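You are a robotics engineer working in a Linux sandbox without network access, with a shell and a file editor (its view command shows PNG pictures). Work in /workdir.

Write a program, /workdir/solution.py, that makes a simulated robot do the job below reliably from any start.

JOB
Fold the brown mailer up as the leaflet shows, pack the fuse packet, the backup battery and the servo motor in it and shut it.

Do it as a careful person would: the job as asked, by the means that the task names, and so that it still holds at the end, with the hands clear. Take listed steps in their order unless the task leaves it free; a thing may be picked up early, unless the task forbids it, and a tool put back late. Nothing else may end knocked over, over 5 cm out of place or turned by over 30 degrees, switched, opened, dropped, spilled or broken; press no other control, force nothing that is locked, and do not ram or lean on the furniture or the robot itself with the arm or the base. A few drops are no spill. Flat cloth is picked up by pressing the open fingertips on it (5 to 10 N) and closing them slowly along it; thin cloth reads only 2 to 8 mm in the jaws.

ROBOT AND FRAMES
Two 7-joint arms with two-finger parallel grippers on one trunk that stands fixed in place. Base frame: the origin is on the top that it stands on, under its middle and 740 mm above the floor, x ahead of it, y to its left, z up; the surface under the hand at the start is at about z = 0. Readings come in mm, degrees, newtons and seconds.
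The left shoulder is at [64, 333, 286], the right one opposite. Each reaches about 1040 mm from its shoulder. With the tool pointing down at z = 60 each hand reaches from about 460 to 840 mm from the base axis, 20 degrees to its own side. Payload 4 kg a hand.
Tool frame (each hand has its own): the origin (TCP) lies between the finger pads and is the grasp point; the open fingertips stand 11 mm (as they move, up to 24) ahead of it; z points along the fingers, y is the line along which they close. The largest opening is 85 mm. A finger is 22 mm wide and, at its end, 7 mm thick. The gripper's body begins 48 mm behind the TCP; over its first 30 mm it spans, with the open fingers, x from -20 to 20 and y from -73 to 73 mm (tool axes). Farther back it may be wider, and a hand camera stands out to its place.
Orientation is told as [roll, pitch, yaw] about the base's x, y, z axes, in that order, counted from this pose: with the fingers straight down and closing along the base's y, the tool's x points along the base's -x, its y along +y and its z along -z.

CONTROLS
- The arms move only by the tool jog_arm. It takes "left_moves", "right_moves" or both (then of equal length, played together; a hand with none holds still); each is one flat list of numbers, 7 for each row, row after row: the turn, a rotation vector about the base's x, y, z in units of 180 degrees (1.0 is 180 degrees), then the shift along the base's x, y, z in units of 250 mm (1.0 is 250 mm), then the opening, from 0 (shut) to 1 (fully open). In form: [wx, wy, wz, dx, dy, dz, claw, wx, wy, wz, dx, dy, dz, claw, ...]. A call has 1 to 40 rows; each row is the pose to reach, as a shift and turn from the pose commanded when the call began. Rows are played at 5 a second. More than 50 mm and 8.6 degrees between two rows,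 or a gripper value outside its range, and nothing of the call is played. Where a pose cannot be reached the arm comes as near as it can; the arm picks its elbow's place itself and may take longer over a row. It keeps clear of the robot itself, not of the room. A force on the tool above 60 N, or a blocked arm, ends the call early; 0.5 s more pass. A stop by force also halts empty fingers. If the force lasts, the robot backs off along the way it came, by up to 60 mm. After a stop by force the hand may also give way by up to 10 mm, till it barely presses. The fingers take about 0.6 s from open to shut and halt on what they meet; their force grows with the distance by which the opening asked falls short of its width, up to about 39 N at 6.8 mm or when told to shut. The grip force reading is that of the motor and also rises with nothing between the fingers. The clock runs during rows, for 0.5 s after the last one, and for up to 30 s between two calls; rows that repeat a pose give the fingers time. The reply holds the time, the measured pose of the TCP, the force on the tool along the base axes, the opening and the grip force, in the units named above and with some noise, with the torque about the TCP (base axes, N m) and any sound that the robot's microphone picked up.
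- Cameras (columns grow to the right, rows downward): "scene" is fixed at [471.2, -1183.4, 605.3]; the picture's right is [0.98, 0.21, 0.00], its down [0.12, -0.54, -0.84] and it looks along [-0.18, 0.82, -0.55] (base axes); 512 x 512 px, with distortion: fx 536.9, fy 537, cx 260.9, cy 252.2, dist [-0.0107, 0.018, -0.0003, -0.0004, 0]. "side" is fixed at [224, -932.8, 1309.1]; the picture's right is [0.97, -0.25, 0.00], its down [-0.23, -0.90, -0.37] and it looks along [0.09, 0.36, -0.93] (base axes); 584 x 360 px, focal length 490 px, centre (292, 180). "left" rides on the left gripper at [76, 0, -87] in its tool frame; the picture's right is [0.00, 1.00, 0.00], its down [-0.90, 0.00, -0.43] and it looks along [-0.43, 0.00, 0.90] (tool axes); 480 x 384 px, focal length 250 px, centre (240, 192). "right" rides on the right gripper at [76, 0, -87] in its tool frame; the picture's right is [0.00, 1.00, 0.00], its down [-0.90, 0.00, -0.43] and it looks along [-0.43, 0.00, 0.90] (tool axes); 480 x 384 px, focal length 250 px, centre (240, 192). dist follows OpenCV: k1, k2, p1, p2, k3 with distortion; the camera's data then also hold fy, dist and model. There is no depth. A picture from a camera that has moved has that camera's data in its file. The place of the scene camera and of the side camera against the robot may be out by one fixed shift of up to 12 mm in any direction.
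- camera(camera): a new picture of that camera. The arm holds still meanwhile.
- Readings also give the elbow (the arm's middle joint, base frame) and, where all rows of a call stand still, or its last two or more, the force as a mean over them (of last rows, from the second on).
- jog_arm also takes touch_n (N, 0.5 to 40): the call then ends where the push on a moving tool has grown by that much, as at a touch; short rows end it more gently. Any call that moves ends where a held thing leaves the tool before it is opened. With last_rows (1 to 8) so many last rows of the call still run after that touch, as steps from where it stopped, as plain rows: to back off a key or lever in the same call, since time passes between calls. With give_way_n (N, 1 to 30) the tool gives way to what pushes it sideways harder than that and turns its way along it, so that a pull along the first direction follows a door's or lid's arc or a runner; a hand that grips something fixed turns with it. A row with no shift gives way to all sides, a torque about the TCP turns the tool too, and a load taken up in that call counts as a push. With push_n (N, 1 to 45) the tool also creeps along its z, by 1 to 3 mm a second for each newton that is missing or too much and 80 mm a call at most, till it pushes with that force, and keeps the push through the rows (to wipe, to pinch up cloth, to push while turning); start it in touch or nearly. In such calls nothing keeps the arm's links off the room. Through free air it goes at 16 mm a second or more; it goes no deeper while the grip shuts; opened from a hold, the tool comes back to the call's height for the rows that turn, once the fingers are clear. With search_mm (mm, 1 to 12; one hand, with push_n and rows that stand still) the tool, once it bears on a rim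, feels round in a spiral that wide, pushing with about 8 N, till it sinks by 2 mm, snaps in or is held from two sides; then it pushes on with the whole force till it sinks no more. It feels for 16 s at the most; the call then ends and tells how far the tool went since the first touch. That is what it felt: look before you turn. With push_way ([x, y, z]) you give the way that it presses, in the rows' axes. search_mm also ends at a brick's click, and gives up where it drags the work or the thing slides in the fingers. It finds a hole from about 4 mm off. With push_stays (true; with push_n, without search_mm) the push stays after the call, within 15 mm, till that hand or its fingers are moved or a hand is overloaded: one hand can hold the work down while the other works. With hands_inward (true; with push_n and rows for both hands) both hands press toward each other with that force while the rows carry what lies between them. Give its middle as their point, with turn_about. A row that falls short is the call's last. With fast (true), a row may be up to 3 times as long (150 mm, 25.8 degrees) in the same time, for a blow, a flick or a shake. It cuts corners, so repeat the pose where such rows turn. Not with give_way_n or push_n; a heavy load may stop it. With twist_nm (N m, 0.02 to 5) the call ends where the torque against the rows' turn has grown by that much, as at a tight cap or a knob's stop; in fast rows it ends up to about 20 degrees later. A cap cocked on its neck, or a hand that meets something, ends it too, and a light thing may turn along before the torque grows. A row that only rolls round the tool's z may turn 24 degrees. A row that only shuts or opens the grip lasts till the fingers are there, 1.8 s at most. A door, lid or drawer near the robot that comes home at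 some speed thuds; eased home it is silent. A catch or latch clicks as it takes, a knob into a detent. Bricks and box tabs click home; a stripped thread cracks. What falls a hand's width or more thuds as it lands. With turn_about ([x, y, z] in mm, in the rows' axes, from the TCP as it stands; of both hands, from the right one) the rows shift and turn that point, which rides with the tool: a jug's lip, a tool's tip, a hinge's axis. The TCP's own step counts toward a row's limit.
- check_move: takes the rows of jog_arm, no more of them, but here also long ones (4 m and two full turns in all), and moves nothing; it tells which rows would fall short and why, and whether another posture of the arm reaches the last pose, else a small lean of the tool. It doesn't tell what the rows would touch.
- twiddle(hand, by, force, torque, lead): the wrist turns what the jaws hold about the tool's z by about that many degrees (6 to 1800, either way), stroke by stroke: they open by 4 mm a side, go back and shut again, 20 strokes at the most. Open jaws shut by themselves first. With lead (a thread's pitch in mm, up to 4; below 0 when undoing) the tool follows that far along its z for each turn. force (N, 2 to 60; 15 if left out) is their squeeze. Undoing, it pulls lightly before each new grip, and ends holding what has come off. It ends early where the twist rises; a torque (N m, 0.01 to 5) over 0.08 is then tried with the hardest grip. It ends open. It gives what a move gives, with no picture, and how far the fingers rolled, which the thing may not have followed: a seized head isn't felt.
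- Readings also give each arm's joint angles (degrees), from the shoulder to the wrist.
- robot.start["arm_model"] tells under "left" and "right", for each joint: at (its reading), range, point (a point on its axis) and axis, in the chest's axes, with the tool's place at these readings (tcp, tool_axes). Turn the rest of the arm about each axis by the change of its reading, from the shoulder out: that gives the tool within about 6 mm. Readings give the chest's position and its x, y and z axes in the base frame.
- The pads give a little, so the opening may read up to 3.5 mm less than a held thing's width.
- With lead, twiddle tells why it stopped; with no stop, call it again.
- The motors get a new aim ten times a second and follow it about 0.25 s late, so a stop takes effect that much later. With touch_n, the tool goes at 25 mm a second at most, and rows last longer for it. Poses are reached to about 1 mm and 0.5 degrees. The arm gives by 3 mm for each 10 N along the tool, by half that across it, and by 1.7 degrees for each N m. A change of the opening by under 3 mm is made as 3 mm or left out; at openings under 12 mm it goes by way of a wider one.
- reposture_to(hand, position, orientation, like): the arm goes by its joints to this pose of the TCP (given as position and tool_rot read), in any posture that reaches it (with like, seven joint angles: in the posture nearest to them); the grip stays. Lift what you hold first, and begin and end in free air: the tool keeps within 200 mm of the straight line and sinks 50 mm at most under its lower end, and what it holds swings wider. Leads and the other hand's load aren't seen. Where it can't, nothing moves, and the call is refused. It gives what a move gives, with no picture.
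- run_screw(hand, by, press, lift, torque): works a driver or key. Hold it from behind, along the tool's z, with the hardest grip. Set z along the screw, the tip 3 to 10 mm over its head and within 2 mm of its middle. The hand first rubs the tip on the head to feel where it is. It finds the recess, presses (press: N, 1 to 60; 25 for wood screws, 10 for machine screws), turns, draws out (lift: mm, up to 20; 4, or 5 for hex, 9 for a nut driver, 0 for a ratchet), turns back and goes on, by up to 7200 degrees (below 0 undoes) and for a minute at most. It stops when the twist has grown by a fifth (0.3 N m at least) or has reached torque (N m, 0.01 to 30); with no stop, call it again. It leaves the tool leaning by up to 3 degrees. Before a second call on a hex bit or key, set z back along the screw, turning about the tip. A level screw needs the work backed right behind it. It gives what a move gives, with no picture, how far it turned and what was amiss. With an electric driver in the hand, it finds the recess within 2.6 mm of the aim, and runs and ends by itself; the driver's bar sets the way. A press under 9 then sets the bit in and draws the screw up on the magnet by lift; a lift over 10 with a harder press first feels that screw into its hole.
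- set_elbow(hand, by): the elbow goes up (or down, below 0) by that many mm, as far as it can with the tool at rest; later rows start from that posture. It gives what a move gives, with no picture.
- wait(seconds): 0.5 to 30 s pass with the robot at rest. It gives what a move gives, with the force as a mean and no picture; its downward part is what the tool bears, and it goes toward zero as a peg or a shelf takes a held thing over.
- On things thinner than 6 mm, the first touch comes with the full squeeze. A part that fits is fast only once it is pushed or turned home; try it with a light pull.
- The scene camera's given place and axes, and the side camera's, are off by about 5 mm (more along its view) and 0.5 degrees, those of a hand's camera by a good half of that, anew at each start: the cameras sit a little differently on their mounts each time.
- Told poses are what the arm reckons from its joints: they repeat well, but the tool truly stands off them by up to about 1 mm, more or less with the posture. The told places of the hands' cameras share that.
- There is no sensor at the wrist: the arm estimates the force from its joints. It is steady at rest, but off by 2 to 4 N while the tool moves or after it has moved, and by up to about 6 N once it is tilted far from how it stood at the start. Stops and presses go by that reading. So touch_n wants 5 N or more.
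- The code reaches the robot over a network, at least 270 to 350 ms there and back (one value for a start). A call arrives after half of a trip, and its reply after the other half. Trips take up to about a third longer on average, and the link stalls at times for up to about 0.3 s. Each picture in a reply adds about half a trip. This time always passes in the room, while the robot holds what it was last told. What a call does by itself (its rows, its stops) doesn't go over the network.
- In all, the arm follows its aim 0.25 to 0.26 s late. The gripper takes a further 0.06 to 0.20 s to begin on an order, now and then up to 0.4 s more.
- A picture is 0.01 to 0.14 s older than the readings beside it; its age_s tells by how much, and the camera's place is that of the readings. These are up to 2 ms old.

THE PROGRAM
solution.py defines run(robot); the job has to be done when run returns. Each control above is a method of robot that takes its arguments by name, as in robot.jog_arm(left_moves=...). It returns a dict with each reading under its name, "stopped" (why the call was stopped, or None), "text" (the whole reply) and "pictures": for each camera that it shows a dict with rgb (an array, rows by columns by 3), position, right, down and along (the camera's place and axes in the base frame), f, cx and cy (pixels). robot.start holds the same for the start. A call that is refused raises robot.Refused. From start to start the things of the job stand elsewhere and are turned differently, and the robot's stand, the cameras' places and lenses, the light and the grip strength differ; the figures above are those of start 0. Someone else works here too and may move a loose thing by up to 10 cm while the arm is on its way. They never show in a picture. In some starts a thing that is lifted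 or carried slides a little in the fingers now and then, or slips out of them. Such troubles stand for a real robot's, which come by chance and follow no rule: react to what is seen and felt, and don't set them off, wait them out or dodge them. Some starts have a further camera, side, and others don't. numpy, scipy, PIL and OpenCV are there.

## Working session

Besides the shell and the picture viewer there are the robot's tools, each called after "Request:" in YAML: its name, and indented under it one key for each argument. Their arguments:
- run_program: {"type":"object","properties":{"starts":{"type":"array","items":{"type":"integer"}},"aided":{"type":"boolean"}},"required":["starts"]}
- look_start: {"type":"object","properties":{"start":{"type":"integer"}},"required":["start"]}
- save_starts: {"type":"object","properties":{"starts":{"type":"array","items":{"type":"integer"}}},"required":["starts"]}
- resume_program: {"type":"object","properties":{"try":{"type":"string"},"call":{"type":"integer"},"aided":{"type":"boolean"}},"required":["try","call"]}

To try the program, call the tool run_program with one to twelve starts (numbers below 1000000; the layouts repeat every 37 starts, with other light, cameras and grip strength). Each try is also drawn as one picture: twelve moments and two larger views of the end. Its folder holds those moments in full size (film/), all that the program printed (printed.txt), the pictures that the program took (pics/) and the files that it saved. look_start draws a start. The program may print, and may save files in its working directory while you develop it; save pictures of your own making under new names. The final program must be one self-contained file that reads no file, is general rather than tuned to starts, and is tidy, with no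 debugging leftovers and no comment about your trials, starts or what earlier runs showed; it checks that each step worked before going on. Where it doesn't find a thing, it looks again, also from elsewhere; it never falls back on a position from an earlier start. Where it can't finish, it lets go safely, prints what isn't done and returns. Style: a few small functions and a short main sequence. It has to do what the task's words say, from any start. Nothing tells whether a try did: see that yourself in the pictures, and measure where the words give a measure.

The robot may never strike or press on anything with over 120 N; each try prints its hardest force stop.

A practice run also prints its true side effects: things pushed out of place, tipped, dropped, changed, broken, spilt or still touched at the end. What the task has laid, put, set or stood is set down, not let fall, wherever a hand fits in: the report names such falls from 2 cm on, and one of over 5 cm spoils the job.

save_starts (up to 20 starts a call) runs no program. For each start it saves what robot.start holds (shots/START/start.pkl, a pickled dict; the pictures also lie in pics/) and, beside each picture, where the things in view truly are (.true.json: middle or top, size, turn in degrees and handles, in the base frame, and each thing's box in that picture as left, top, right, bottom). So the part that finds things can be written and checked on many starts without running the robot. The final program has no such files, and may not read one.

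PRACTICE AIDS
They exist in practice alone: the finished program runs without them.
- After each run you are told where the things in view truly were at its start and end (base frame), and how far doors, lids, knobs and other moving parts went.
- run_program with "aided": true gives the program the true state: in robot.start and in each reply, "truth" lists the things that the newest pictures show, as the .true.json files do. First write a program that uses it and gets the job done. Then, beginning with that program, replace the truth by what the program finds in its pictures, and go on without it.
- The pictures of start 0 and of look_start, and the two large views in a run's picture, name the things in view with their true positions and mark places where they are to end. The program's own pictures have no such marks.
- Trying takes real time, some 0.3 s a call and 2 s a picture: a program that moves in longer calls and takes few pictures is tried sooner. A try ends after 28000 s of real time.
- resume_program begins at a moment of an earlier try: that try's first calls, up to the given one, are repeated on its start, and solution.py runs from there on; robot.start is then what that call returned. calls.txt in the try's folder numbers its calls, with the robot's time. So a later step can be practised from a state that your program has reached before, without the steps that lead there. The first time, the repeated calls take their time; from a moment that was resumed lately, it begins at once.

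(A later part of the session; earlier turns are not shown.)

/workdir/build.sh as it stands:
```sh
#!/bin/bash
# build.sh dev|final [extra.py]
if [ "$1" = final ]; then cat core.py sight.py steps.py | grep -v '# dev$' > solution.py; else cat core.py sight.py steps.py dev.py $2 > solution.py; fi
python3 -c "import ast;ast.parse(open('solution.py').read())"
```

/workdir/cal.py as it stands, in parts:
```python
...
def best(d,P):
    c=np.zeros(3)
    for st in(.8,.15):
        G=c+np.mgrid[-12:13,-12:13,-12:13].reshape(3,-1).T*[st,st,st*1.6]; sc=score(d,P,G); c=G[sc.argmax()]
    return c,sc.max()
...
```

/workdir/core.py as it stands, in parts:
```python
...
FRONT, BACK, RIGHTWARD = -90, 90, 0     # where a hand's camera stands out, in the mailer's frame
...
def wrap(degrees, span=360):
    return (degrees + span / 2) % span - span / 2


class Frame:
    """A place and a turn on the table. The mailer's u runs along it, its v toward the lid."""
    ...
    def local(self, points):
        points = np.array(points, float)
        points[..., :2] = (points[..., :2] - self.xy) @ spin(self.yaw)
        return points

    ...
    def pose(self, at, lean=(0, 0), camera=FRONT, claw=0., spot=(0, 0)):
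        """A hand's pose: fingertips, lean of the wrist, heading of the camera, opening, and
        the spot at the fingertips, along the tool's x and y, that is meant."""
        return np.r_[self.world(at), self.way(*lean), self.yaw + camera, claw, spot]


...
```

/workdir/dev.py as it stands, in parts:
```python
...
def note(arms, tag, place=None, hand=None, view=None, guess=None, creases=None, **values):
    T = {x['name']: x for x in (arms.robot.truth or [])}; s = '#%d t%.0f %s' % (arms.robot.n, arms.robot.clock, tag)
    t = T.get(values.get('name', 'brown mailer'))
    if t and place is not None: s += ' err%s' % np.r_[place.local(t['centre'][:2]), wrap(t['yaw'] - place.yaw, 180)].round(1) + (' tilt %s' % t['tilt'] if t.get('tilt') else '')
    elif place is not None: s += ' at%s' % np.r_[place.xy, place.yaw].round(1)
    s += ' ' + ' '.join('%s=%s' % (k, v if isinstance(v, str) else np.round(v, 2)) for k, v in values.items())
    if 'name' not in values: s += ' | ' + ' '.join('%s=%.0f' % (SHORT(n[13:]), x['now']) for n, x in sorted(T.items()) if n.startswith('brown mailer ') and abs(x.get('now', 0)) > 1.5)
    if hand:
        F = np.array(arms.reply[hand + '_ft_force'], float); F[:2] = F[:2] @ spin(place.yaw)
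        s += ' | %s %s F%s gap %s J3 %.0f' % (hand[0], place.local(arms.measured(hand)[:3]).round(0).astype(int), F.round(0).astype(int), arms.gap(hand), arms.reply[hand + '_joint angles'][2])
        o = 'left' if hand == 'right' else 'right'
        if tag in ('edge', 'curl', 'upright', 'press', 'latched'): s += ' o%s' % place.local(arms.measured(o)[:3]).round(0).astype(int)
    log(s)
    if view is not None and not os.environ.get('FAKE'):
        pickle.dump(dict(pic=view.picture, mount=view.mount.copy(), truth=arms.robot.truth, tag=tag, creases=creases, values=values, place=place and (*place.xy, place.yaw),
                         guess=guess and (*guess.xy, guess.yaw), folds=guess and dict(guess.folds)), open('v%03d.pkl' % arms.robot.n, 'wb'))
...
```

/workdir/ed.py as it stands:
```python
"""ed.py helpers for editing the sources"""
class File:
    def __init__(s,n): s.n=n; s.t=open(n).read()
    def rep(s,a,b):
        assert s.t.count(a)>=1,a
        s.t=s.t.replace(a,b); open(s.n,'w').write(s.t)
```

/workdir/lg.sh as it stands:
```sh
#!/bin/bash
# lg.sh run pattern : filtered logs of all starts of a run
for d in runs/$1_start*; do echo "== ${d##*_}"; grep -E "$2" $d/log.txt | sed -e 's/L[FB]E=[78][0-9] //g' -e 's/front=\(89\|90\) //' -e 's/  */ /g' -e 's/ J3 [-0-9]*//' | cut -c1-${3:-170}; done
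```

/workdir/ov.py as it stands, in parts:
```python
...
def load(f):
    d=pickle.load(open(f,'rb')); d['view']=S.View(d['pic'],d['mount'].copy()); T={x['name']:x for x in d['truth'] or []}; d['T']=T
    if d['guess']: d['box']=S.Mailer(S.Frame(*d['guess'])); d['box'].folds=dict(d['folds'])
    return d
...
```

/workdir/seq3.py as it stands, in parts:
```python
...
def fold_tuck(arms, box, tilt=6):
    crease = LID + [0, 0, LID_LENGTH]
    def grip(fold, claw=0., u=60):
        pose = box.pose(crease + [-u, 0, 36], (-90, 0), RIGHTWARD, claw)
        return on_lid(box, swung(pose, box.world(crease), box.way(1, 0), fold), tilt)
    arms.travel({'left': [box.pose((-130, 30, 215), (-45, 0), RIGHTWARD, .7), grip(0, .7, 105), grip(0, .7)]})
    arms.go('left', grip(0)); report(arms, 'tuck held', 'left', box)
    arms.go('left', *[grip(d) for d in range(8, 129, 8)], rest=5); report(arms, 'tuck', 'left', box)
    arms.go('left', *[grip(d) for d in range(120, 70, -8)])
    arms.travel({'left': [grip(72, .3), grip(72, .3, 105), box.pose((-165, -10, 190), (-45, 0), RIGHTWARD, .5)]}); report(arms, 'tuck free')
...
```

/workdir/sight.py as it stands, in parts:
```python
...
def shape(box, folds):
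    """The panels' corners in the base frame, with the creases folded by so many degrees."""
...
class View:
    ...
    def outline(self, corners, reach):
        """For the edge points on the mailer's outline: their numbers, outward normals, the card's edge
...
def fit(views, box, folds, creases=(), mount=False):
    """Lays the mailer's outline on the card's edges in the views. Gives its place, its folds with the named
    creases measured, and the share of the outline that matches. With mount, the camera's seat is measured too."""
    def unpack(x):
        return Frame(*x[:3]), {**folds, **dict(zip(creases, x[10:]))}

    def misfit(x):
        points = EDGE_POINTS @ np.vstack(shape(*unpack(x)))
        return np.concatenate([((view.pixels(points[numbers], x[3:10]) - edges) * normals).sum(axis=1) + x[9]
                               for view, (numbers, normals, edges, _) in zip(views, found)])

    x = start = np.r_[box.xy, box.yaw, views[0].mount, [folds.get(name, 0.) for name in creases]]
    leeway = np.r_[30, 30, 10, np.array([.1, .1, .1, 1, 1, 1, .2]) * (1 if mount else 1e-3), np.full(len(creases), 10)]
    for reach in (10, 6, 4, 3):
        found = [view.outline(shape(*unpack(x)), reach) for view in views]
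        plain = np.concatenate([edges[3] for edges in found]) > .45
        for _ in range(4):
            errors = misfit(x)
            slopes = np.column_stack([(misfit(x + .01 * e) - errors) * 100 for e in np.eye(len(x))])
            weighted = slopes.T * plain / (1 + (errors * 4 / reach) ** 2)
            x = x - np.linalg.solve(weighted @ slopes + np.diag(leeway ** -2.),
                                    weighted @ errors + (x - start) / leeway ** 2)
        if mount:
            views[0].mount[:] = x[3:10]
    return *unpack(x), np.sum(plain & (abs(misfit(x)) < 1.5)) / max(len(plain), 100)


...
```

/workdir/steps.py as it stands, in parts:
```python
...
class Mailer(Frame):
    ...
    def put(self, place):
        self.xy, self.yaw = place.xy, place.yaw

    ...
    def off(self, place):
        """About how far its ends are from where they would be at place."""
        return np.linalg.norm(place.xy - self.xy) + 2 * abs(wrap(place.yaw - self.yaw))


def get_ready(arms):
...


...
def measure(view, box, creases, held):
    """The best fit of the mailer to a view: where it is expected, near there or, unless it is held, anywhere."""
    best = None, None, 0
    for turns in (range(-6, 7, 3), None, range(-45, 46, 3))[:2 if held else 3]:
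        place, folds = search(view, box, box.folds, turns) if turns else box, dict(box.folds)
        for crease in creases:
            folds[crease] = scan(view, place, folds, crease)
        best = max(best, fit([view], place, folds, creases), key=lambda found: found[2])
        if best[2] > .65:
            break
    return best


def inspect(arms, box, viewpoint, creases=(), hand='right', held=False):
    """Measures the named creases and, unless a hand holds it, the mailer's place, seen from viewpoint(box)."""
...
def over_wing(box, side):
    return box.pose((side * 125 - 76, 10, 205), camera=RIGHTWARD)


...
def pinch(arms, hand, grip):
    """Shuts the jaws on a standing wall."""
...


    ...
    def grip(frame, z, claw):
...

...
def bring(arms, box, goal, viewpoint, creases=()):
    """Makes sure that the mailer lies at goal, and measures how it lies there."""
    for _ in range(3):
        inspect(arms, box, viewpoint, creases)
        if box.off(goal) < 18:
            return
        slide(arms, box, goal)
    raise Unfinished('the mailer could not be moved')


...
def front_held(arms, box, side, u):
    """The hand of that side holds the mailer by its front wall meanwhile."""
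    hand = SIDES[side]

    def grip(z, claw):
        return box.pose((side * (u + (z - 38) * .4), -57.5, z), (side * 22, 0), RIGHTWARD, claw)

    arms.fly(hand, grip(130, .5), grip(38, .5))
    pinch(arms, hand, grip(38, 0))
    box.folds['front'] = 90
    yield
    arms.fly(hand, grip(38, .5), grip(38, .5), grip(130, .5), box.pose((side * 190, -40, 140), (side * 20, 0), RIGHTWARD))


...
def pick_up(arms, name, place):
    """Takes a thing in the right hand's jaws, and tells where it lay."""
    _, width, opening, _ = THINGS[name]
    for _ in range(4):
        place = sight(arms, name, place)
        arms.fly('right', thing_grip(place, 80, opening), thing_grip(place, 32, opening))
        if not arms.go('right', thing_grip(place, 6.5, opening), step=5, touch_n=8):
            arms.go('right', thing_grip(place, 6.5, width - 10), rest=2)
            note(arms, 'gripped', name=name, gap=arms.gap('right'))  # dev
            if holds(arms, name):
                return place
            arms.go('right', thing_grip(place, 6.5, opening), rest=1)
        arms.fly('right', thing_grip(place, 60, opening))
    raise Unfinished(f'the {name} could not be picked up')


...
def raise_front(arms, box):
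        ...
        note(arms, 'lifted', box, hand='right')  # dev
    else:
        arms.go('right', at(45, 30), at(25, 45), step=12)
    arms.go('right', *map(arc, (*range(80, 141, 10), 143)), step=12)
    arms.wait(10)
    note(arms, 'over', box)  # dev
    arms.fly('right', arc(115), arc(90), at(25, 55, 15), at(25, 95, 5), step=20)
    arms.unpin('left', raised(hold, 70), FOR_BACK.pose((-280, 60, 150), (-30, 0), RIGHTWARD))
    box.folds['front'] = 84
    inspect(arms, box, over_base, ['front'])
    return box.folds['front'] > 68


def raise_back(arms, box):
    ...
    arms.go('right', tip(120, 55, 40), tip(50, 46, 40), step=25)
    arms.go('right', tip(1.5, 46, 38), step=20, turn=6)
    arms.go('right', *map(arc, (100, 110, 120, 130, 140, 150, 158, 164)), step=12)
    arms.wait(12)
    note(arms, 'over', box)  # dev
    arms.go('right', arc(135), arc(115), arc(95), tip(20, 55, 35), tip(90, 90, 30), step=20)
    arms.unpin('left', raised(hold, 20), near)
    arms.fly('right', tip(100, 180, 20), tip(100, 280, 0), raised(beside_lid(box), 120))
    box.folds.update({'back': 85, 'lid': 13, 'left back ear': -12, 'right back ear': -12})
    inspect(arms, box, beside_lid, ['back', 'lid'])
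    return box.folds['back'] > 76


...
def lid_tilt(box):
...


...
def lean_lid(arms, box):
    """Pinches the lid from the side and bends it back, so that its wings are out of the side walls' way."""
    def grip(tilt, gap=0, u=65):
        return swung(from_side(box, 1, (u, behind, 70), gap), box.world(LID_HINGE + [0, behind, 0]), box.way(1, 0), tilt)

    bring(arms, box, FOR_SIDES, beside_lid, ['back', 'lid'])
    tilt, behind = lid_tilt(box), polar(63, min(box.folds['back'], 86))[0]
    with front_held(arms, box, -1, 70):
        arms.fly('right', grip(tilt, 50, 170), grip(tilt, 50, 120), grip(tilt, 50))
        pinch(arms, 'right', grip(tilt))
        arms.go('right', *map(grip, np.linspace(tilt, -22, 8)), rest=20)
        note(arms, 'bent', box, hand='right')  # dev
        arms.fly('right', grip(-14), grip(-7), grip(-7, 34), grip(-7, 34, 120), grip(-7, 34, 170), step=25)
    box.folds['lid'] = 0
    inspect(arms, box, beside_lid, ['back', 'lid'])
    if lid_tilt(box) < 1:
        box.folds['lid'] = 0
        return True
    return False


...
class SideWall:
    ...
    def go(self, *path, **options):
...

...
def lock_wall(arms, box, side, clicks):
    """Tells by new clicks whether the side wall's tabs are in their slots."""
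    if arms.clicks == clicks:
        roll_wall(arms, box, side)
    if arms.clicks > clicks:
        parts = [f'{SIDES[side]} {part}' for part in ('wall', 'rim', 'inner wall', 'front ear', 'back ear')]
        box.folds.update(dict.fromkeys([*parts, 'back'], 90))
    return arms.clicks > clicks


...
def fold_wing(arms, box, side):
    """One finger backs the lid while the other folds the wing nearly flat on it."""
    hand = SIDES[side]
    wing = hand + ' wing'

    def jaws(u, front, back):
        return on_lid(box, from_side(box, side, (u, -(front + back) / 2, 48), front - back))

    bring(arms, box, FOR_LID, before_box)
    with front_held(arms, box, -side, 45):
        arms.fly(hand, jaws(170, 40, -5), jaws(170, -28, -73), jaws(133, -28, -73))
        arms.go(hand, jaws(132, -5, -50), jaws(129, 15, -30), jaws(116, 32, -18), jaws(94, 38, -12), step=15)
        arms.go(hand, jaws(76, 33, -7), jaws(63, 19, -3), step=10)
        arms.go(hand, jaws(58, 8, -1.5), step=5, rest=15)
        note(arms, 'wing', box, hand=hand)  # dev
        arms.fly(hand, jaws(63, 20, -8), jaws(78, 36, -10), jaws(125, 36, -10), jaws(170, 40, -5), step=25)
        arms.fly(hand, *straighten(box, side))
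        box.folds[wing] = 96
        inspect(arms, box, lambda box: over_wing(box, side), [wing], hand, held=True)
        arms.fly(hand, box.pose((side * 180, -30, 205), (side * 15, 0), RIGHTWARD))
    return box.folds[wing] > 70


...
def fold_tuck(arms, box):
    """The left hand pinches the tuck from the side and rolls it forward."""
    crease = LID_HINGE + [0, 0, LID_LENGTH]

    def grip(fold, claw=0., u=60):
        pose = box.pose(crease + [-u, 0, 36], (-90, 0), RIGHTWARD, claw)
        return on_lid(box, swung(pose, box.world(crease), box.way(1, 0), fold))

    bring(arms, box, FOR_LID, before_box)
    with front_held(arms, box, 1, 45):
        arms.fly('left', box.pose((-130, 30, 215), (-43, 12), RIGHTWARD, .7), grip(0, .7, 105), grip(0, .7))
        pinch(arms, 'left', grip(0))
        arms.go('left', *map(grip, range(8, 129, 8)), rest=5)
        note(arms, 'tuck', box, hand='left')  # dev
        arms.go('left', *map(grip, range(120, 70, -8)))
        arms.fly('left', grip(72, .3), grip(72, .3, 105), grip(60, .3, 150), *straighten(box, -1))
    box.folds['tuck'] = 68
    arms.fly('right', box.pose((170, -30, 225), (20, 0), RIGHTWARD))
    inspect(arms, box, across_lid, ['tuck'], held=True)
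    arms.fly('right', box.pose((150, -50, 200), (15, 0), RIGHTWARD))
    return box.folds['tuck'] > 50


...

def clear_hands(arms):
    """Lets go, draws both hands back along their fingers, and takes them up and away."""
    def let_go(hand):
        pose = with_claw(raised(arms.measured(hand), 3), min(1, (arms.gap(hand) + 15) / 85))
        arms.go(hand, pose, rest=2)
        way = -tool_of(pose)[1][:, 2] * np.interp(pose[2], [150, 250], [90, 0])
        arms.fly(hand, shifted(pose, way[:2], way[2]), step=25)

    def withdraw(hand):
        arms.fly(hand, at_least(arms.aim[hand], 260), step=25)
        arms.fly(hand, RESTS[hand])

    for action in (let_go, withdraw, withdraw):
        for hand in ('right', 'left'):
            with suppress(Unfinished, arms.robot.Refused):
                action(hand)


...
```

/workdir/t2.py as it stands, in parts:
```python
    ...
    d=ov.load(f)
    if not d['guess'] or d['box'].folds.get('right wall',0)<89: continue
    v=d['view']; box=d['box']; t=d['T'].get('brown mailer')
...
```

View /workdir/v/a.png

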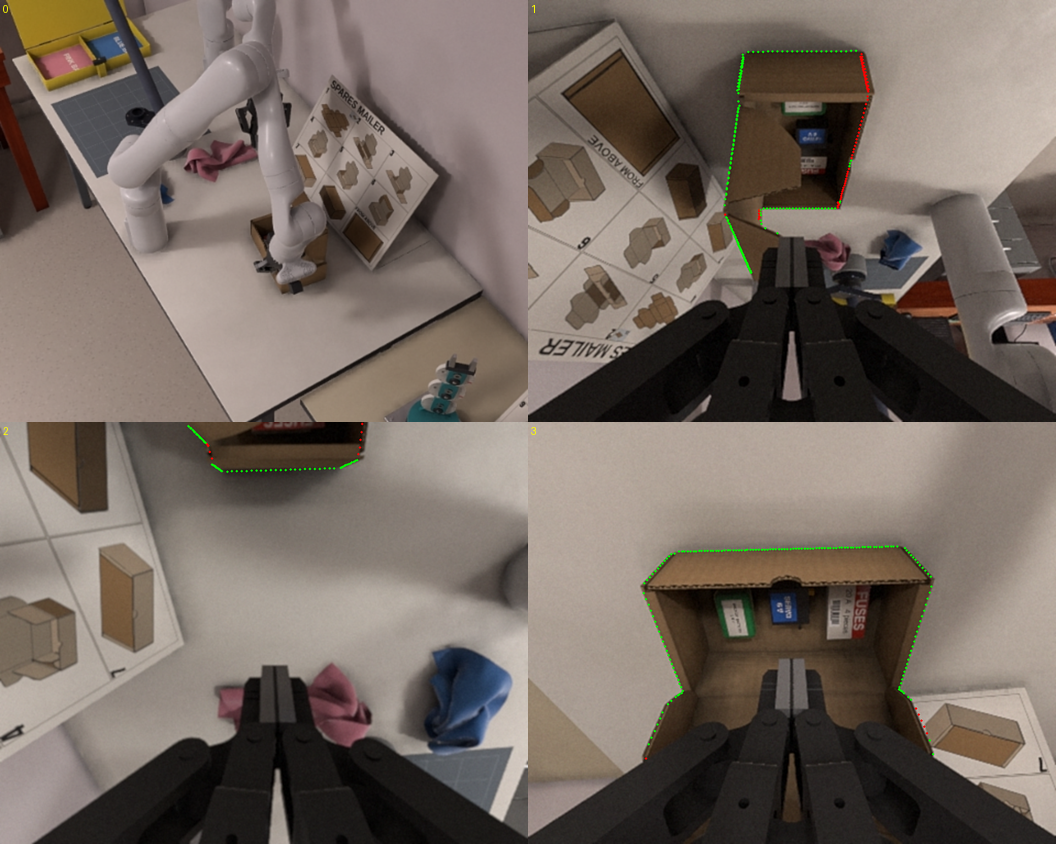

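```bash
cd /workdir; nproc; python3 - <<'E'
from ed import File
s=File('steps.py')
s.rep("box.pose((side * 125 - 76, 10, 205), camera=RIGHTWARD)","box.pose((side * 100 - 50, 10, 205), camera=RIGHTWARD)")
s.rep("""        pinch(arms, 'left', grip(0))
""","""        arms.go('left', grip(0))
""")
s.rep("return box.folds['tuck'] > 50","return box.folds['tuck'] > 35")
s.rep("return box.folds[wing] > 70","return box.folds[wing] > 50")
s.rep("""    for _ in range(3):
        try:
            if step""","""    for _ in range(4):
        try:
            if step""")
s.rep("""            clear_hands(arms)
        note(arms, 'AGAIN'""","""            clear_hands(arms)
            get_ready(arms)
        note(arms, 'AGAIN'""")
E
awk '{k=$1; sub("#","",k); if (k+0>=10 && k+0<=76) print}' runs/070_start33/log.txt | sed -e 's/front=\(89\|90\) //' -e 's/  */ /g' -e 's/ J3 [-0-9]*//' | cut -c1-170; ./lg.sh 070 ' (over|c46|rested|p110) '
```

```text
2
#11 t28 inspect err[ 2.1 -1. 0.8] share=0.8 | 
#17 t47 edge err[3.5 2.8 1.8] | | r [ 75 -116 0] F[ 6 -17 1] gap 0.0 o[27 36 4]
#18 t52 lifted err[3.5 2.8 1.8] | front=62 | r [ 73 -82 57] F[ 5 -8 6] gap 0.0
#20 t66 over err[3.5 2.8 1.8] | front=141 LFE=-13 RFE=-13
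#24 t77 inspect err[ 2. -2.2 0.6] share=0.88 front=81.39 | front=84
#26 t79 inspect err[ 2.5 -2.1 0.6] share=0.87 front=81.35 | front=84
#28 t84 pinch gap=2.7 | front=90
#33 t90 inspect err[ 1.5 -2. 0.1] share=0.85 front=81.47 | front=84
#39 t105 edge err[ 2.5 -2.3 0.1] | front=84 | r [-39 286 3] F[ 2 8 -1] gap 51.6 o[-139 -15 8]
#40 t110 c46 err[ 2.1 -1.9 0.1] | back=5 front=84 lid=37 tuck=8 | r [-40 237 126] F[3 6 1] gap 51.3
#41 t112 rested err[ 2.1 -1.9 0.1] | front=84 lid=10 | r [-41 287 3] F[1 1 2] gap 50.7
#42 t118 p110 err[ 2.1 -1.9 0.1] | back=87 front=84 lid=35 tuck=4 | r [-41 -23 192] F[1 2 0] gap 50.7
#48 t142 over err[ 2.7 -3.2 0.1] | back=150 front=77 LBE=-36 lid=6 RBE=-36
#53 t154 inspect err[2.3 1.2 2.5] share=0.57 back=73.28 lid=39.76 | LBE=-17 lid=15
#53 t154 AGAIN what=raising the back wall | LBE=-17 lid=15
#55 t157 inspect err[ 2.2 -0.4 -0.3] share=0.61 front=75.38 | LBE=-17 lid=15
#64 t191 over err[ 3.2 -0.7 -0.3] | back=153 front=73 LBE=-47 lid=4 RBE=-47
#69 t204 inspect err[ 1.3 -0.8 2.9] share=0.57 back=78.8 lid=34.28 | LBE=-24 lid=13
#71 t207 inspect err[ 2.1 4.6 -1.3] share=0.55 back=80.05 lid=34.2 | LBE=-24 lid=13
#73 t212 pinch gap=2.7 | back=90 lid=14 RBE=-24
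== start17
#31 t90 over err[-0.8 -4.9 -0.4] | front=147 LFE=-28
#51 t136 c46 err[ 1.3 -0.5 -0.1] | back=5 front=87 LFE=-13 lid=37 tuck=8 | r [-40 238 126] F[1 6 2] gap 52.5
#52 t139 rested err[ 1.3 -0.5 -0.1] | front=87 LFE=-13 lid=10 | r [-41 287 4] F[2 3 0] gap 51.5
#53 t144 p110 err[ 1.3 -0.5 -0.1] | back=88 front=87 LFE=-13 lid=34 tuck=4 | r [-41 -23 192] F[ 1 3 -2] gap 51.5
#59 t168 over err[ 1.9 -1.8 -0.1] | back=151 front=81 LBE=-38 LFE=-13 lid=3 RBE=-38
== start31
#56 t136 over err[2.9 0.9 1.5] | front=142 LFE=-17 RFE=-17
#76 t179 c46 err[-0.3 -1.5 0. ] tilt 1 | back=2 front=84 LFE=-5 lid=40 tuck=9 | r [-42 236 125] F[1 4 1] gap 52.0
#77 t182 rested err[-0.3 -1.5 0. ] | front=84 LFE=-5 lid=11 | r [-43 285 3] F[ 0 -4 3] gap 50.8
#78 t187 p110 err[-0.3 -1.5 0. ] | back=84 front=84 LFE=-5 lid=39 tuck=3 | r [-40 -22 192] F[-1 -1 0] gap 51.3
#84 t211 over err[-0.6 -2.5 -1. ] | back=150 front=79 LBE=-33 LFE=-5 lid=7 RBE=-33
== start33
#20 t66 over err[3.5 2.8 1.8] | front=141 LFE=-13 RFE=-13
#40 t110 c46 err[ 2.1 -1.9 0.1] | back=5 front=84 lid=37 tuck=8 | r [-40 237 126] F[3 6 1] gap 51.3
#41 t112 rested err[ 2.1 -1.9 0.1] | front=84 lid=10 | r [-41 287 3] F[1 1 2] gap 50.7
#42 t118 p110 err[ 2.1 -1.9 0.1] | back=87 front=84 lid=35 tuck=4 | r [-41 -23 192] F[1 2 0] gap 50.7
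#48 t142 over err[ 2.7 -3.2 0.1] | back=150 front=77 LBE=-36 lid=6 RBE=-36
#64 t191 over err[ 3.2 -0.7 -0.3] | back=153 front=73 LBE=-47 lid=4 RBE=-47
== start8
#50 t122 over err[4.8 2.3 1.5] | front=142 LFE=-17 RFE=-17
#70 t164 c46 err[ 1.3 -1.1 -0. ] tilt 1 | back=2 front=84 LFE=-5 lid=40 tuck=9 | r [-40 237 124] F[3 6 1] gap 52.4
#71 t167 rested err[ 2.2 -1.4 -0. ] | front=84 LFE=-5 lid=10 | r [-42 286 3] F[-2 1 1] gap 50.8
#72 t172 p110 err[ 2.2 -1.4 -0. ] | back=85 front=84 LFE=-5 lid=38 tuck=3 | r [-41 -22 192] F[3 2 1] gap 51.2
#78 t196 over err[ 2.8 -2.7 -1. ] | back=150 front=77 LBE=-37 LFE=-5 lid=6 RBE=-37
```

```bash
cd /workdir; python3 ov.py v/a.png 3 0.5 runs/070_start33/v053.pkl runs/070_start33/v071.pkl runs/070_start33/v085.pkl 2>&1 | tail -1; ls runs/070_start33/v0[5-9]*; grep -h -E 'inspect.*back=.* lid=.*\|' runs/070_*/log.txt | sed -e 's/[LR][FB]E=[-0-9]* //g' -e 's/front=[0-9]* //' | cut -c1-120
```

```text
FileNotFoundError: [Errno 2] No such file or directory: 'runs/070_start33/v085.pkl'
runs/070_start33/v053.pkl
runs/070_start33/v055.pkl
runs/070_start33/v069.pkl
runs/070_start33/v071.pkl
runs/070_start33/v078.pkl
runs/070_start33/v087.pkl
runs/070_start33/v089.pkl
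runs/070_start33/v091.pkl
runs/070_start33/v098.pkl
#64 t179 inspect err[ 1.3 -9.2  3.9] share=0.64 back=78.09 lid=36.42 | lid=13 RFE=-13
#66 t181 inspect err[ 1.3 -1.1  1.3] share=0.57 back=86.44 lid=21.79 | lid=13 RFE=-13
#73 t193 inspect err[0.6 0.3 0.7] share=0.6 back=82.91 lid=20.65 | lid=13 RFE=-13
#82 t216 inspect err[ 0.8 -1.   0.3] share=0.62 back=78.23 lid=6.34 | RFE=-13
#84 t218 inspect err[ 0.6 -0.5  0.2] share=0.58 back=77.96 lid=6.83 | RFE=-13
#97 t254 inspect err[ 0.1 -1.1  1. ] share=0.62 back=77.71 lid=6.26 | RFE=-13
#89 t223 inspect err[ 0.3 -3.5  0.6] share=0.69 back=88.32 lid=21.88 | lid=17 RFE=-5
#91 t226 inspect err[ 0.2 -3.4  0.6] share=0.71 back=88.08 lid=22.1 | lid=17 RFE=-5
#98 t238 inspect err[-1.6 -0.9 -0.2] share=0.64 back=83.35 lid=24.0 | lid=18 RFE=-5
#107 t261 inspect err[-1.3 -2.2  0.2] share=0.61 back=80.53 lid=3.54 | RFE=-5
#109 t264 inspect err[-0.4 -2.2  0.1] share=0.62 back=79.97 lid=4.17 | RFE=-5
#122 t300 inspect err[-1.2 -2.4  0.6] share=0.64 back=78.3 lid=3.92 | RFE=-5
#53 t154 inspect err[2.3 1.2 2.5] share=0.57 back=73.28 lid=39.76 | lid=15
#69 t204 inspect err[ 1.3 -0.8  2.9] share=0.57 back=78.8 lid=34.28 | lid=13
#71 t207 inspect err[ 2.1  4.6 -1.3] share=0.55 back=80.05 lid=34.2 | lid=13
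#78 t219 inspect err[ 0.9 -6.6  1.4] share=0.55 back=84.11 lid=22.75 | lid=14
#87 t243 inspect err[ 1.2 -4.5  1.1] share=0.48 back=77.68 lid=8.93 | RBE=-24
#89 t246 inspect err[ 1.6 -2.1  0.4] share=0.54 back=78.06 lid=6.73 | LBE=-24
#91 t249 inspect err[ 0.7 -6.   1.6] share=0.52 back=81.81 lid=3.72 | RBE=-24
#98 t260 inspect err[ 1.5 -3.8  0.9] share=0.49 back=77.43 lid=6.95 | RBE=-24
#100 t262 inspect err[ 2.  -4.4  1. ] share=0.52 back=76.82 lid=7.29 | LBE=-24
#113 t299 inspect err[ 0.9 -2.7  0.4] share=0.5 back=76.78 lid=6.78 | LFE=81
#83 t206 inspect err[ 1.2 -3.1  1.7] share=0.65 back=88.0 lid=23.07 | lid=16 RFE=-5
#85 t208 inspect err[ 0.8 -0.8  1. ] share=0.64 back=87.81 lid=22.96 | lid=16 RFE=-5
#92 t221 inspect err[0.7 0.8 0.1] share=0.66 back=82.13 lid=24.67 | lid=17 RFE=-5
#101 t245 inspect err[ 0.8 -1.3  0.5] share=0.63 back=79.48 lid=2.46 | RFE=-5
#103 t247 inspect err[ 1.1 -1.3  0.5] share=0.62 back=78.15 lid=4.66 | RFE=-5
#116 t283 inspect err[ 1.7 -1.4  1.1] share=0.62 back=78.7 lid=3.33 | RFE=-5
```

```bash
cd /workdir; python3 ov.py v/a.png 3 0.5 runs/070_start33/v053.pkl runs/070_start33/v087.pkl runs/070_start17/v064.pkl runs/070_start17/v082.pkl runs/070_start8/v083.pkl runs/070_start33/v113.pkl
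```

```text
(no output)
```

View /workdir/v/a.png

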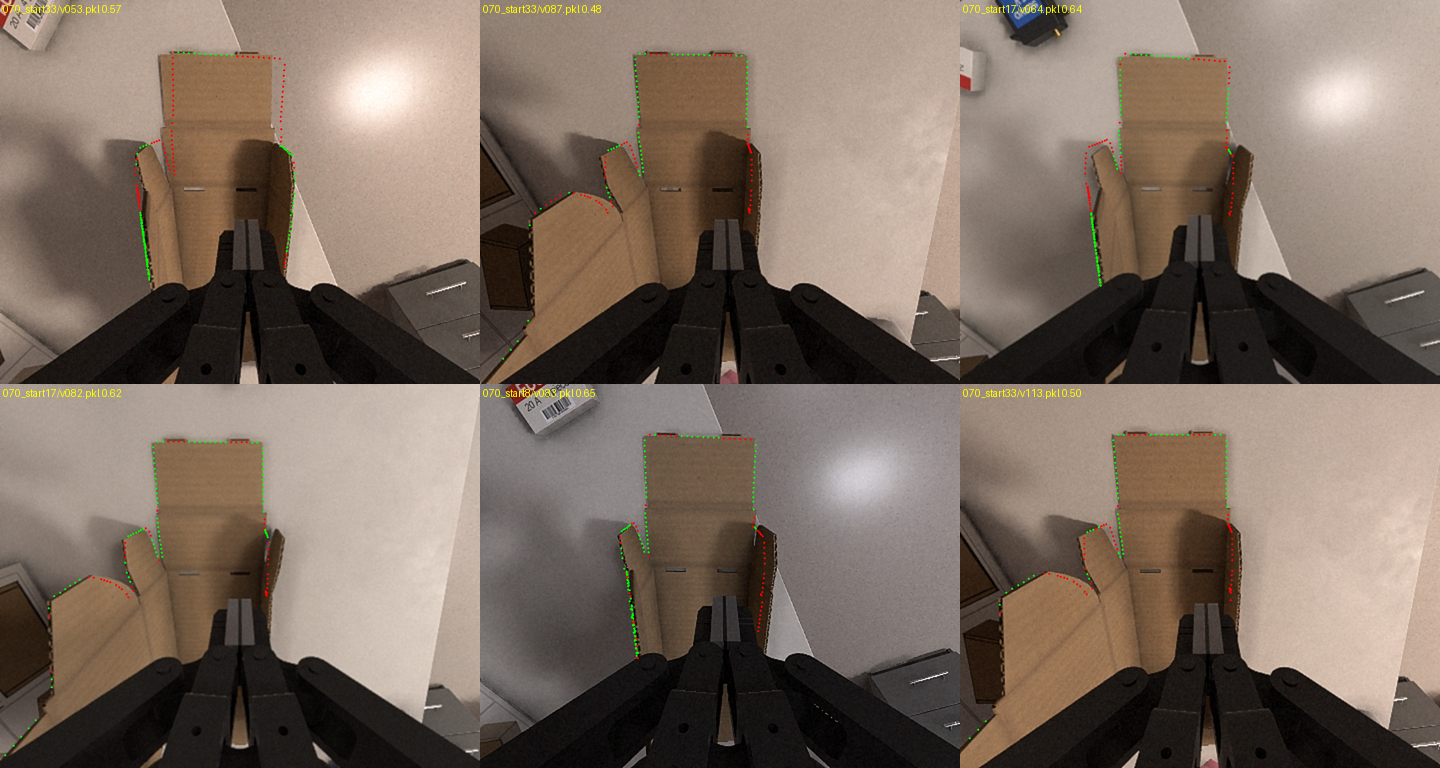

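```bash
cd /workdir; cat > t3.py <<'E'
import ov, glob, sys, numpy as np, solution as S
N={'front wall':'front','back wall':'back','lid':'lid','tuck flap':'tuck'}
for s in ('left','right'):
    N.update({f'{s} front ear':f'{s} front ear',f'{s} back ear':f'{s} back ear',f'{s} lid wing':f'{s} wing',f'{s} outer wall':f'{s} wall',f'{s} wall top':f'{s} rim',f'{s} inner wall':f'{s} inner wall'})
def truefolds(d): return {N[n[13:]]:x['now'] for n,x in d['T'].items() if n[13:] in N and n.startswith('brown') and 'now' in x}
sh=lambda n:''.join(w[0] for w in n.split()).upper() if ' ' in n else n
if __name__=='__main__':
  for f in sorted(glob.glob('runs/070_start33/v*.pkl'))+sorted(glob.glob('runs/070_start8/v*.pkl')):
    d=ov.load(f)
    if not d['guess'] or 'back' not in d['folds'] or d['folds'].get('left wall',0)>89: continue
    print(f[9:-4], d['box'].local(d['pic']['position']).round(), round(d['values']['share'],2), ' '.join(f"{sh(k)}={v:.0f}/{d['folds'].get(k,0):.0f}" for k,v in sorted(truefolds(d).items()) if abs(v)>1 or k in d['folds']))
E
python3 t3.py
```

```text
start33/v053 [215. -30. 271.] 0.57 LBE=-17/-12 LR=1/0 lid=15/13 tuck=1/0
start33/v055 [216. -30. 272.] 0.61 LBE=-17/-12 LR=1/0 lid=15/40 tuck=1/0
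start33/v069 [215. -30. 271.] 0.57 LBE=-24/-12 LR=1/0 lid=13/13 tuck=1/0
start33/v071 [215. -30. 271.] 0.55 LBE=-24/-12 LR=1/0 lid=13/34 tuck=1/0
start33/v078 [215. -29. 271.] 0.55 LR=1/0 lid=14/34 tuck=1/0
start33/v087 [215. -30. 271.] 0.48 lid=-1/0 RBE=-24/-12 tuck=1/0
start33/v089 [215. -29. 322.] 0.54 LBE=-24/-12 lid=-1/0 tuck=1/0
start33/v091 [215. -30. 270.] 0.52 lid=-1/7 RBE=-24/-12 tuck=1/0
start33/v098 [215. -30. 270.] 0.49 lid=-1/4 RBE=-24/-12 tuck=1/0
start33/v100 [215. -29. 321.] 0.52 LBE=-24/-12 lid=-1/4 tuck=1/0
start33/v110 [-275.  -22.  240.] 0.72 back=81/77 front=89/90 LBE=79/82 lid=-1/7 RBE=-24/-12
start33/v113 [214. -30. 271.] 0.5 LBE=79/81 LFE=81/81 lid=-1/7 tuck=1/0
start33/v123 [274. -22. 239.] 0.79 back=84/77 front=89/90 LBE=78/81 LFE=81/81 lid=-1/7 RBE=81/82
start33/v126 [215. -29. 270.] 0.66 LBE=78/81 LFE=81/81 lid=-1/7 RBE=81/81 RFE=84/81
start33/v130 [275. -22. 240.] 0.84 back=83/80 front=90/90 LBE=78/81 LFE=81/81 lid=-1/5 RBE=81/81
start33/v153 [214. -30. 270.] 0.82 LFE=81/81 RBE=90/90 RFE=90/90 RIW=86/90 RR=94/90 RW=90/90
start33/v160 [215. -30. 270.] 0.79 LFE=81/81 LIW=-0/0 RBE=90/90 RFE=90/90 RIW=86/90 RR=94/90 RW=90/90
start33/v164 [-275.  -24.  239.] 0.75 back=88/90 front=90/90 LBE=78/81 lid=-1/-5 RBE=90/90 RFE=90/90 RIW=86/90 RR=94/90 RW=90/90
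start8/v083 [217. -31. 270.] 0.65 LBE=-18/-12 LFE=-5/0 LR=1/0 lid=16/13 RBE=-18/-12 RFE=-5/0 tuck=1/0
start8/v085 [216. -30. 272.] 0.64 LBE=-18/-12 LFE=-5/0 LR=1/0 lid=16/23 RBE=-18/-12 RFE=-5/0 tuck=1/0
start8/v092 [216. -31. 269.] 0.66 LFE=-5/0 LR=1/0 lid=17/23 RBE=-18/-12 RFE=-5/0 tuck=1/0
start8/v101 [216. -32. 271.] 0.63 LFE=-5/0 RBE=-18/-12 RFE=-5/0 tuck=1/0
start8/v103 [215. -30. 271.] 0.62 LFE=-5/0 lid=-0/2 RBE=-18/-12 RFE=-5/0 tuck=1/0
start8/v113 [-275.  -21.  239.] 0.8 back=81/78 front=90/90 LBE=80/82 lid=-0/5 RBE=-18/-12 RFE=-5/0
start8/v116 [216. -31. 271.] 0.62 LBE=80/81 LFE=82/81 RBE=-18/-12 RFE=-5/0 tuck=1/0
start8/v126 [275. -24. 239.] 0.85 back=83/79 front=90/90 LBE=80/81 LFE=82/81 lid=-0/3 RBE=81/82
start8/v129 [216. -31. 271.] 0.69 LBE=80/81 LFE=82/81 lid=-0/3 RBE=81/81 RFE=80/81 tuck=1/0
start8/v133 [275. -24. 238.] 0.85 back=82/79 front=89/90 LBE=80/81 LFE=82/81 lid=-0/5 RBE=81/81
start8/v157 [216. -32. 271.] 0.82 LFE=82/81 RBE=90/90 RFE=90/90 RIW=90/90 RR=89/90 RW=90/90
start8/v164 [216. -31. 271.] 0.83 LFE=82/81 LIW=-0/0 RBE=90/90 RFE=90/90 RIW=90/90 RR=89/90 RW=90/90
start8/v168 [-274.  -22.  239.] 0.81 back=88/90 front=90/90 LBE=80/81 lid=-0/-5 RBE=90/90 RFE=90/90 RIW=90/90 RR=89/90 RW=90/90
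start8/v191 [216. -31. 271.] 0.83 LIW=109/65 LR=70/25 LW=90/45 RBE=90/90 RFE=90/90 RIW=95/90 RR=84/90 RW=90/90
start8/v195 [-275.  -22.  239.] 0.78 back=88/90 front=90/90 LR=70/25 lid=0/-4 RBE=90/90 RFE=90/90 RIW=95/90 RR=84/90 RW=90/90
```

```bash
cd /workdir; cat > t4.py <<'E'
import ov, glob, sys, time, numpy as np, solution as S, t3
fit0=S.fit
def fit1(views, box, folds, creases=(), mount=False):
    loose=[c for c in folds if c not in creases and MODE(folds[c])]
    p,f,sh=fit0(views,box,folds,[*creases,*loose],mount)
    return p,{**folds,**{c:f[c] for c in creases}},sh
rows=[]
for f in sorted(glob.glob('runs/070_start*/v*.pkl')):
    d=ov.load(f)
    if not d['guess'] or d['folds'].get('right wall',0)>89 or 'front' not in d['folds'] or 'brown mailer' not in d['T']: continue
    if 'start31' in f and int(f[-7:-4])>150: continue
    box=d['box']; t=d['T']['brown mailer']; cam=box.local(d['pic']['position']); held=abs(cam[0])>250
    true=S.Frame(*t['centre'][:2],box.yaw+S.wrap(t['yaw']-box.yaw,180))
    if box.off(true)>40: box.put(S.Frame(*true.xy+[3,-2],true.yaw+1))
    e=lambda p: np.r_[p.local(true.xy), S.wrap(t['yaw']-p.yaw,180)].round(1)
    F=box.folds; tf=t3.truefolds(d)
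    if 'back' in F:
        lean=tf.get('lid',0)<5
        F.update(back=79 if lean else 87, lid=0 if lean else 14, front=90 if held else 80)
        for s in ('left','right'):
            if F.get(s+' back ear',0)<50: F[s+' back ear']=-18
    for s in ('left','right'): F.setdefault(s+' front ear',-6)
    out=f"{f[14:-4]:9s} was {e(S.Frame(*d['place']))} {d['values']['share']:.2f}"
    for name,MODE in (('nominal',lambda a:False),('loose',lambda a:a not in (0,90))):
        S.fit=fit1; t0=time.time(); p,fo,sh=S.measure(d['view'],box,d['creases'],held)
        out+=f" | {e(p)} {sh:.2f} "+' '.join(f"{t3.sh(c)}={fo[c]:.0f}" for c in d['creases'] if c in('front','back','lid'))
    print(out, '| true', ' '.join(f"{c}={tf[c]:.0f}" for c in ('front','back','lid') if c in tf))
E
./build.sh dev; python3 t4.py | sed 's/  */ /g' | grep -v -E '^31'
```

```text
17/v035 was [ 1.8 -1.5 -0. ] 0.79 | [ 2.1 -1.5 0.1] 0.77 front=86 | [ 2. -1.6 0. ] 0.85 front=86 | true front=87 back=0 lid=-0
17/v037 was [ 1.8 -1.2 -0.1] 0.80 | [ 2.2 -1.2 0.1] 0.77 front=86 | [ 1.9 -1.2 -0.1] 0.86 front=86 | true front=87 back=0 lid=-0
17/v044 was [ 0.3 0.3 -0.1] 0.79 | [ 0.4 0.3 -0.1] 0.75 front=86 | [ 0.1 0.4 -0.2] 0.88 front=86 | true front=88 back=0
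17/v064 was [ 1.3 -9.2 3.9] 0.64 | [1.2 1.4 0.6] 0.74 back=89 lid=17 | [1.1 1.3 0.6] 0.80 back=89 lid=17 | true lid=13
17/v066 was [ 1.3 -1.1 1.3] 0.57 | [1.1 1.3 0.6] 0.74 back=90 lid=16 | [1.1 1.5 0.5] 0.84 back=89 lid=17 | true lid=13
17/v073 was [0.6 0.3 0.7] 0.60 | [0.5 2.5 0.1] 0.62 back=85 lid=16 | [0.5 2.1 0.2] 0.76 back=85 lid=17 | true lid=13
17/v082 was [ 0.8 -1. 0.3] 0.62 | [ 0. 3. -0.7] 0.63 back=78 lid=5 | [ 0.6 1. -0.2] 0.79 back=78 lid=5 | true lid=1
17/v084 was [ 0.6 -0.5 0.2] 0.58 | [-0.2 3.2 -0.7] 0.58 back=78 lid=5 | [ 0.4 1.3 -0.2] 0.79 back=78 lid=6 | true lid=1
17/v094 was [ 3.8 -2.7 0.7] 0.68 | [ 3.7 -2.9 0.7] 0.66 back=80 | [ 3.7 -2.9 0.7] 0.66 back=80 | true front=90 back=81 lid=1
17/v097 was [ 0.1 -1.1 1. ] 0.62 | [-0.5 2.9 -0. ] 0.61 back=77 lid=5 | [-0.1 1.1 0.4] 0.75 back=78 lid=5 | true lid=1
17/v107 was [-0.9 2.7 -0.4] 0.86 | [-1. 2.5 -0.3] 0.86 back=82 | [-1. 2.5 -0.3] 0.86 back=82 | true front=90 back=83 lid=1
17/v110 was [-0.7 3.9 -0.5] 0.79 | [1.4 0.8 0.3] 0.63 lid=6 | [-1.2 1.8 0.1] 0.82 lid=1 | true lid=1
17/v114 was [-0.9 2.5 -0.7] 0.84 | [ 0.7 2.6 -0.7] 0.83 | [-0.6 2.6 -0.7] 0.84 | true front=90 back=82 lid=1
33/v024 was [ 2. -2.2 0.6] 0.88 | [ 2.1 -2.1 0.6] 0.77 front=82 | [ 2.1 -2.1 0.6] 0.86 front=82 | true front=84 back=0
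33/v026 was [ 2.5 -2.1 0.6] 0.87 | [ 2.5 -2.1 0.6] 0.79 front=82 | [ 2.6 -2.1 0.6] 0.86 front=81 | true front=84 back=0
33/v033 was [ 1.5 -2. 0.1] 0.85 | [ 1.6 -2. 0. ] 0.78 front=82 | [ 1.6 -2. 0.1] 0.86 front=82 | true front=84 back=-0
33/v053 was [2.3 1.2 2.5] 0.57 | [ 2.3 -0.5 -0.2] 0.64 back=91 lid=16 | [ 2. -1.7 0.1] 0.91 back=90 lid=18 | true lid=15
33/v055 was [ 2.2 -0.4 -0.3] 0.61 | [ 2.4 -0.9 -0.1] 0.48 front=76 | [ 2. -1.6 0.1] 0.87 front=75 | true lid=15
33/v069 was [ 1.3 -0.8 2.9] 0.57 | [ 1. -7. 2.1] 0.61 back=86 lid=28 | [ 2. -1.3 0.3] 0.91 back=92 lid=17 | true lid=13
33/v071 was [ 2.1 4.6 -1.3] 0.55 | [ 2.1 -1.8 0.5] 0.60 back=90 lid=20 | [ 2.1 -0.9 0.3] 0.91 back=91 lid=18 | true lid=13
33/v078 was [ 0.9 -6.6 1.4] 0.55 | [ 1.6 -5.9 1.2] 0.63 back=87 lid=17 | [ 1.3 -2.7 0.3] 0.82 back=87 lid=18 | true lid=14
33/v087 was [ 1.2 -4.5 1.1] 0.48 | [ 1.7 -6.1 1.6] 0.62 back=81 lid=4 | [ 1.1 -2.9 0.7] 0.78 back=81 lid=4 | true lid=-1
33/v089 was [ 1.6 -2.1 0.4] 0.54 | [ 2.4 -5.5 1.4] 0.67 back=79 lid=6 | [ 1.7 -2.5 0.5] 0.82 back=79 lid=5 | true lid=-1
33/v091 was [ 0.7 -6. 1.6] 0.52 | [ 1. -5.6 1.5] 0.60 back=83 lid=2 | [ 0.8 -3. 0.8] 0.79 back=81 lid=3 | true lid=-1
33/v098 was [ 1.5 -3.8 0.9] 0.49 | [ 1.9 -6.2 1.6] 0.62 back=81 lid=3 | [ 1.2 -3.1 0.7] 0.81 back=80 lid=3 | true lid=-1
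33/v100 was [ 2. -4.4 1. ] 0.52 | [ 2.7 -6. 1.4] 0.69 back=78 lid=6 | [ 1.9 -2.6 0.5] 0.81 back=78 lid=5 | true lid=-1
33/v110 was [2.1 1.6 0.5] 0.72 | [2.3 1.1 0.2] 0.76 back=80 | [2.3 1.1 0.2] 0.76 back=80 | true front=89 back=81 lid=-1
33/v113 was [ 0.9 -2.7 0.4] 0.50 | [ 1.3 -5.7 1.3] 0.64 back=80 lid=3 | [ 0.5 -2.9 0.5] 0.81 back=79 lid=3 | true lid=-1
33/v123 was [-0.7 0.7 -0.3] 0.79 | [-0.8 0.7 -0.3] 0.77 back=82 | [-0.8 0.7 -0.3] 0.77 back=82 | true front=89 back=84 lid=-1
33/v126 was [-0.7 2.5 -0.7] 0.66 | [ 1.5 -1.8 0.5] 0.63 lid=7 | [-1.1 -2.1 0.6] 0.75 lid=-3 | true lid=-1
33/v130 was [-0.7 0.1 -0.3] 0.84 | [ 1.1 0.4 -0.4] 0.83 | [ 1. 0.4 -0.4] 0.83 | true front=90 back=83 lid=-1
8/v054 was [ 0.9 0.2 -0.2] 0.82 | [ 0.8 0.3 -0.3] 0.85 front=83 | [ 0.8 0.3 -0.3] 0.88 front=83 | true front=84 back=0
8/v056 was [ 1. 0.2 -0.3] 0.82 | [ 1. 0.3 -0.3] 0.87 front=83 | [ 1. 0.3 -0.3] 0.87 front=83 | true front=84 back=0
8/v063 was [ 1. 1.1 -0. ] 0.83 | [ 1. 1.2 -0. ] 0.89 front=83 | [ 1. 1.2 -0. ] 0.90 front=83 | true front=84 back=-0
8/v083 was [ 1.2 -3.1 1.7] 0.65 | [ 1.1 6.2 -1. ] 0.76 back=89 lid=20 | [0.7 1.6 0.2] 0.90 back=89 lid=20 | true lid=16
8/v085 was [ 0.8 -0.8 1. ] 0.64 | [ 0.8 6.3 -1. ] 0.74 back=89 lid=20 | [0.5 1.8 0.2] 0.89 back=90 lid=20 | true lid=16
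8/v092 was [0.7 0.8 0.1] 0.66 | [ 0.9 -1.1 0.6] 0.65 back=87 lid=17 | [0.6 0.4 0.2] 0.80 back=85 lid=20 | true lid=17
8/v101 was [ 0.8 -1.3 0.5] 0.63 | [ 0.8 -2.1 0.8] 0.64 back=82 lid=-1 | [0.6 0.4 0.1] 0.82 back=79 lid=2 | true 
8/v103 was [ 1.1 -1.3 0.5] 0.62 | [ 1. -2.5 0.8] 0.63 back=81 lid=0 | [ 0.9 0.7 -0. ] 0.81 back=78 lid=4 | true lid=-0
8/v113 was [-0.5 1.9 0.8] 0.80 | [-0.7 1.9 0.8] 0.81 back=77 | [-0.7 1.9 0.8] 0.82 back=77 | true front=90 back=81 lid=-0
8/v116 was [ 1.7 -1.4 1.1] 0.62 | [ 1.7 -2.2 1.3] 0.62 back=81 lid=-1 | [1.4 0.4 0.6] 0.83 back=78 lid=3 | true 
8/v126 was [-0.8 2. -0.4] 0.85 | [-0.7 2. -0.4] 0.84 back=80 | [-0.7 2. -0.4] 0.84 back=80 | true front=90 back=83 lid=-0
8/v129 was [-1.1 4.1 -0.9] 0.69 | [1.5 0.3 0.2] 0.69 lid=6 | [-1.1 0.9 0.1] 0.84 lid=-1 | true lid=-0
8/v133 was [-1.6 2.2 -0.2] 0.85 | [ 0.1 2.4 -0.3] 0.85 | [ 0.7 2.5 -0.3] 0.85 | true front=89 back=82 lid=-0
```

```bash
cd /workdir; python3 - <<'E'
from ed import File
g=File('sight.py')
g.rep("""    creases measured, and the share of the outline that matches. With mount, the camera's seat is measured too.\"\"\"
    def unpack(x):
        return Frame(*x[:3]), {**folds, **dict(zip(creases, x[10:]))}
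""","""    creases measured, and the share of the outline that matches. Creases that are neither flat nor held square
    may give meanwhile. With mount, the camera's seat is measured too.\"\"\"
    def unpack(x, names):
        return Frame(*x[:3]), {**folds, **dict(zip(names, x[10:]))}
""")
g.rep("np.vstack(shape(*unpack(x)))","np.vstack(shape(*unpack(x, loose)))")
g.rep("""    x = start = np.r_[box.xy, box.yaw, views[0].mount, [folds.get(name, 0.) for name in creases]]
""","""    loose = [*creases, *[name for name in folds if name not in creases and folds[name] not in (0, 90)]]
    x = start = np.r_[box.xy, box.yaw, views[0].mount, [folds.get(name, 0.) for name in loose]]
""")
g.rep("np.full(len(creases), 10)]","np.full(len(loose), 10)]")
g.rep("view.outline(shape(*unpack(x)), reach)","view.outline(shape(*unpack(x, loose)), reach)")
g.rep("return *unpack(x), np.sum","return *unpack(x, creases), np.sum")
s=File('steps.py')
s.rep("""    box.folds['front'] = 90
    yield
""","""    sprung, box.folds['front'] = box.folds['front'], 90
    yield
    box.folds['front'] = sprung
""")
s.rep("    box.folds['front'] = 84\n","    box.folds.update({'front': 84, 'left front ear': -6, 'right front ear': -6})\n")
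s.rep("box.folds.update({'back': 85, 'lid': 13, 'left back ear': -12, 'right back ear': -12})","box.folds.update({'front': 80, 'back': 87, 'lid': 14, 'left back ear': -18, 'right back ear': -18})")
s.rep("""    box.folds['lid'] = 0
    inspect(arms, box, beside_lid, ['back', 'lid'])
    if lid_tilt(box) < 1:
        box.folds['lid'] = 0
        return True
    return False
""","""    box.folds.update({'back': 79, 'lid': 0})
    inspect(arms, box, beside_lid, ['back', 'lid'])
    leans = lid_tilt(box) < 3
    if leans:
        box.folds['lid'] = 0
    return leans
""")
s.rep("dict.fromkeys([*parts, 'back'], 90)","dict.fromkeys([*parts, 'front', 'back'], 90)")
s.rep("if best[2] > .65:","if best[2] > .7:")
E
./build.sh dev; python3 allfake.py 0 1 2>&1 | tail -12 | cut -c1-170
```

```text
[192 t=518 after inspect] l: J4 79..79 J5 1..1 J6 30..30 J7 -21..-21 gap (-26, 12, 2) low 70 self 151
[193 t=523 after pinch] r: J4 43..127 J5 -19..-10 J6 38..104 J7 -108..-32 gap (-18, 12, 2) low 70 self 169
   t 671
== 1 [245.0, -408.0] -59.0
[158 t=427 after shut] l: J4 39..61 J5 -0..26 J6 60..87 J7 58..76 gap (16, 21, 34) low 47 self 247
[159 t=428 after shut] l: J4 40..40 J5 27..27 J6 87..87 J7 57..57 gap (16, 21, 34) low 47 self 247
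[160 t=433 after astride] l: J4 37..40 J5 29..36 J6 88..89 J7 54..57 gap (16, 21, 34) low 25 self 247
[161 t=434 after latched] l: J4 37..37 J5 36..36 J6 89..89 J7 53..53 gap (22, 21, 34) low 22 self 247
[196 t=518 after inspect] l: J4 78..101 J5 -2..11 J6 29..37 J7 -20..54 gap (-24, 12, 2) low 67 self 151
[197 t=519 after inspect] l: J4 79..79 J5 1..1 J6 30..30 J7 -21..-21 gap (-26, 12, 2) low 70 self 151
[198 t=523 after pinch] r: J4 43..127 J5 -19..-10 J6 38..104 J7 -108..-32 gap (-18, 12, 2) low 70 self 169
   t 671
```

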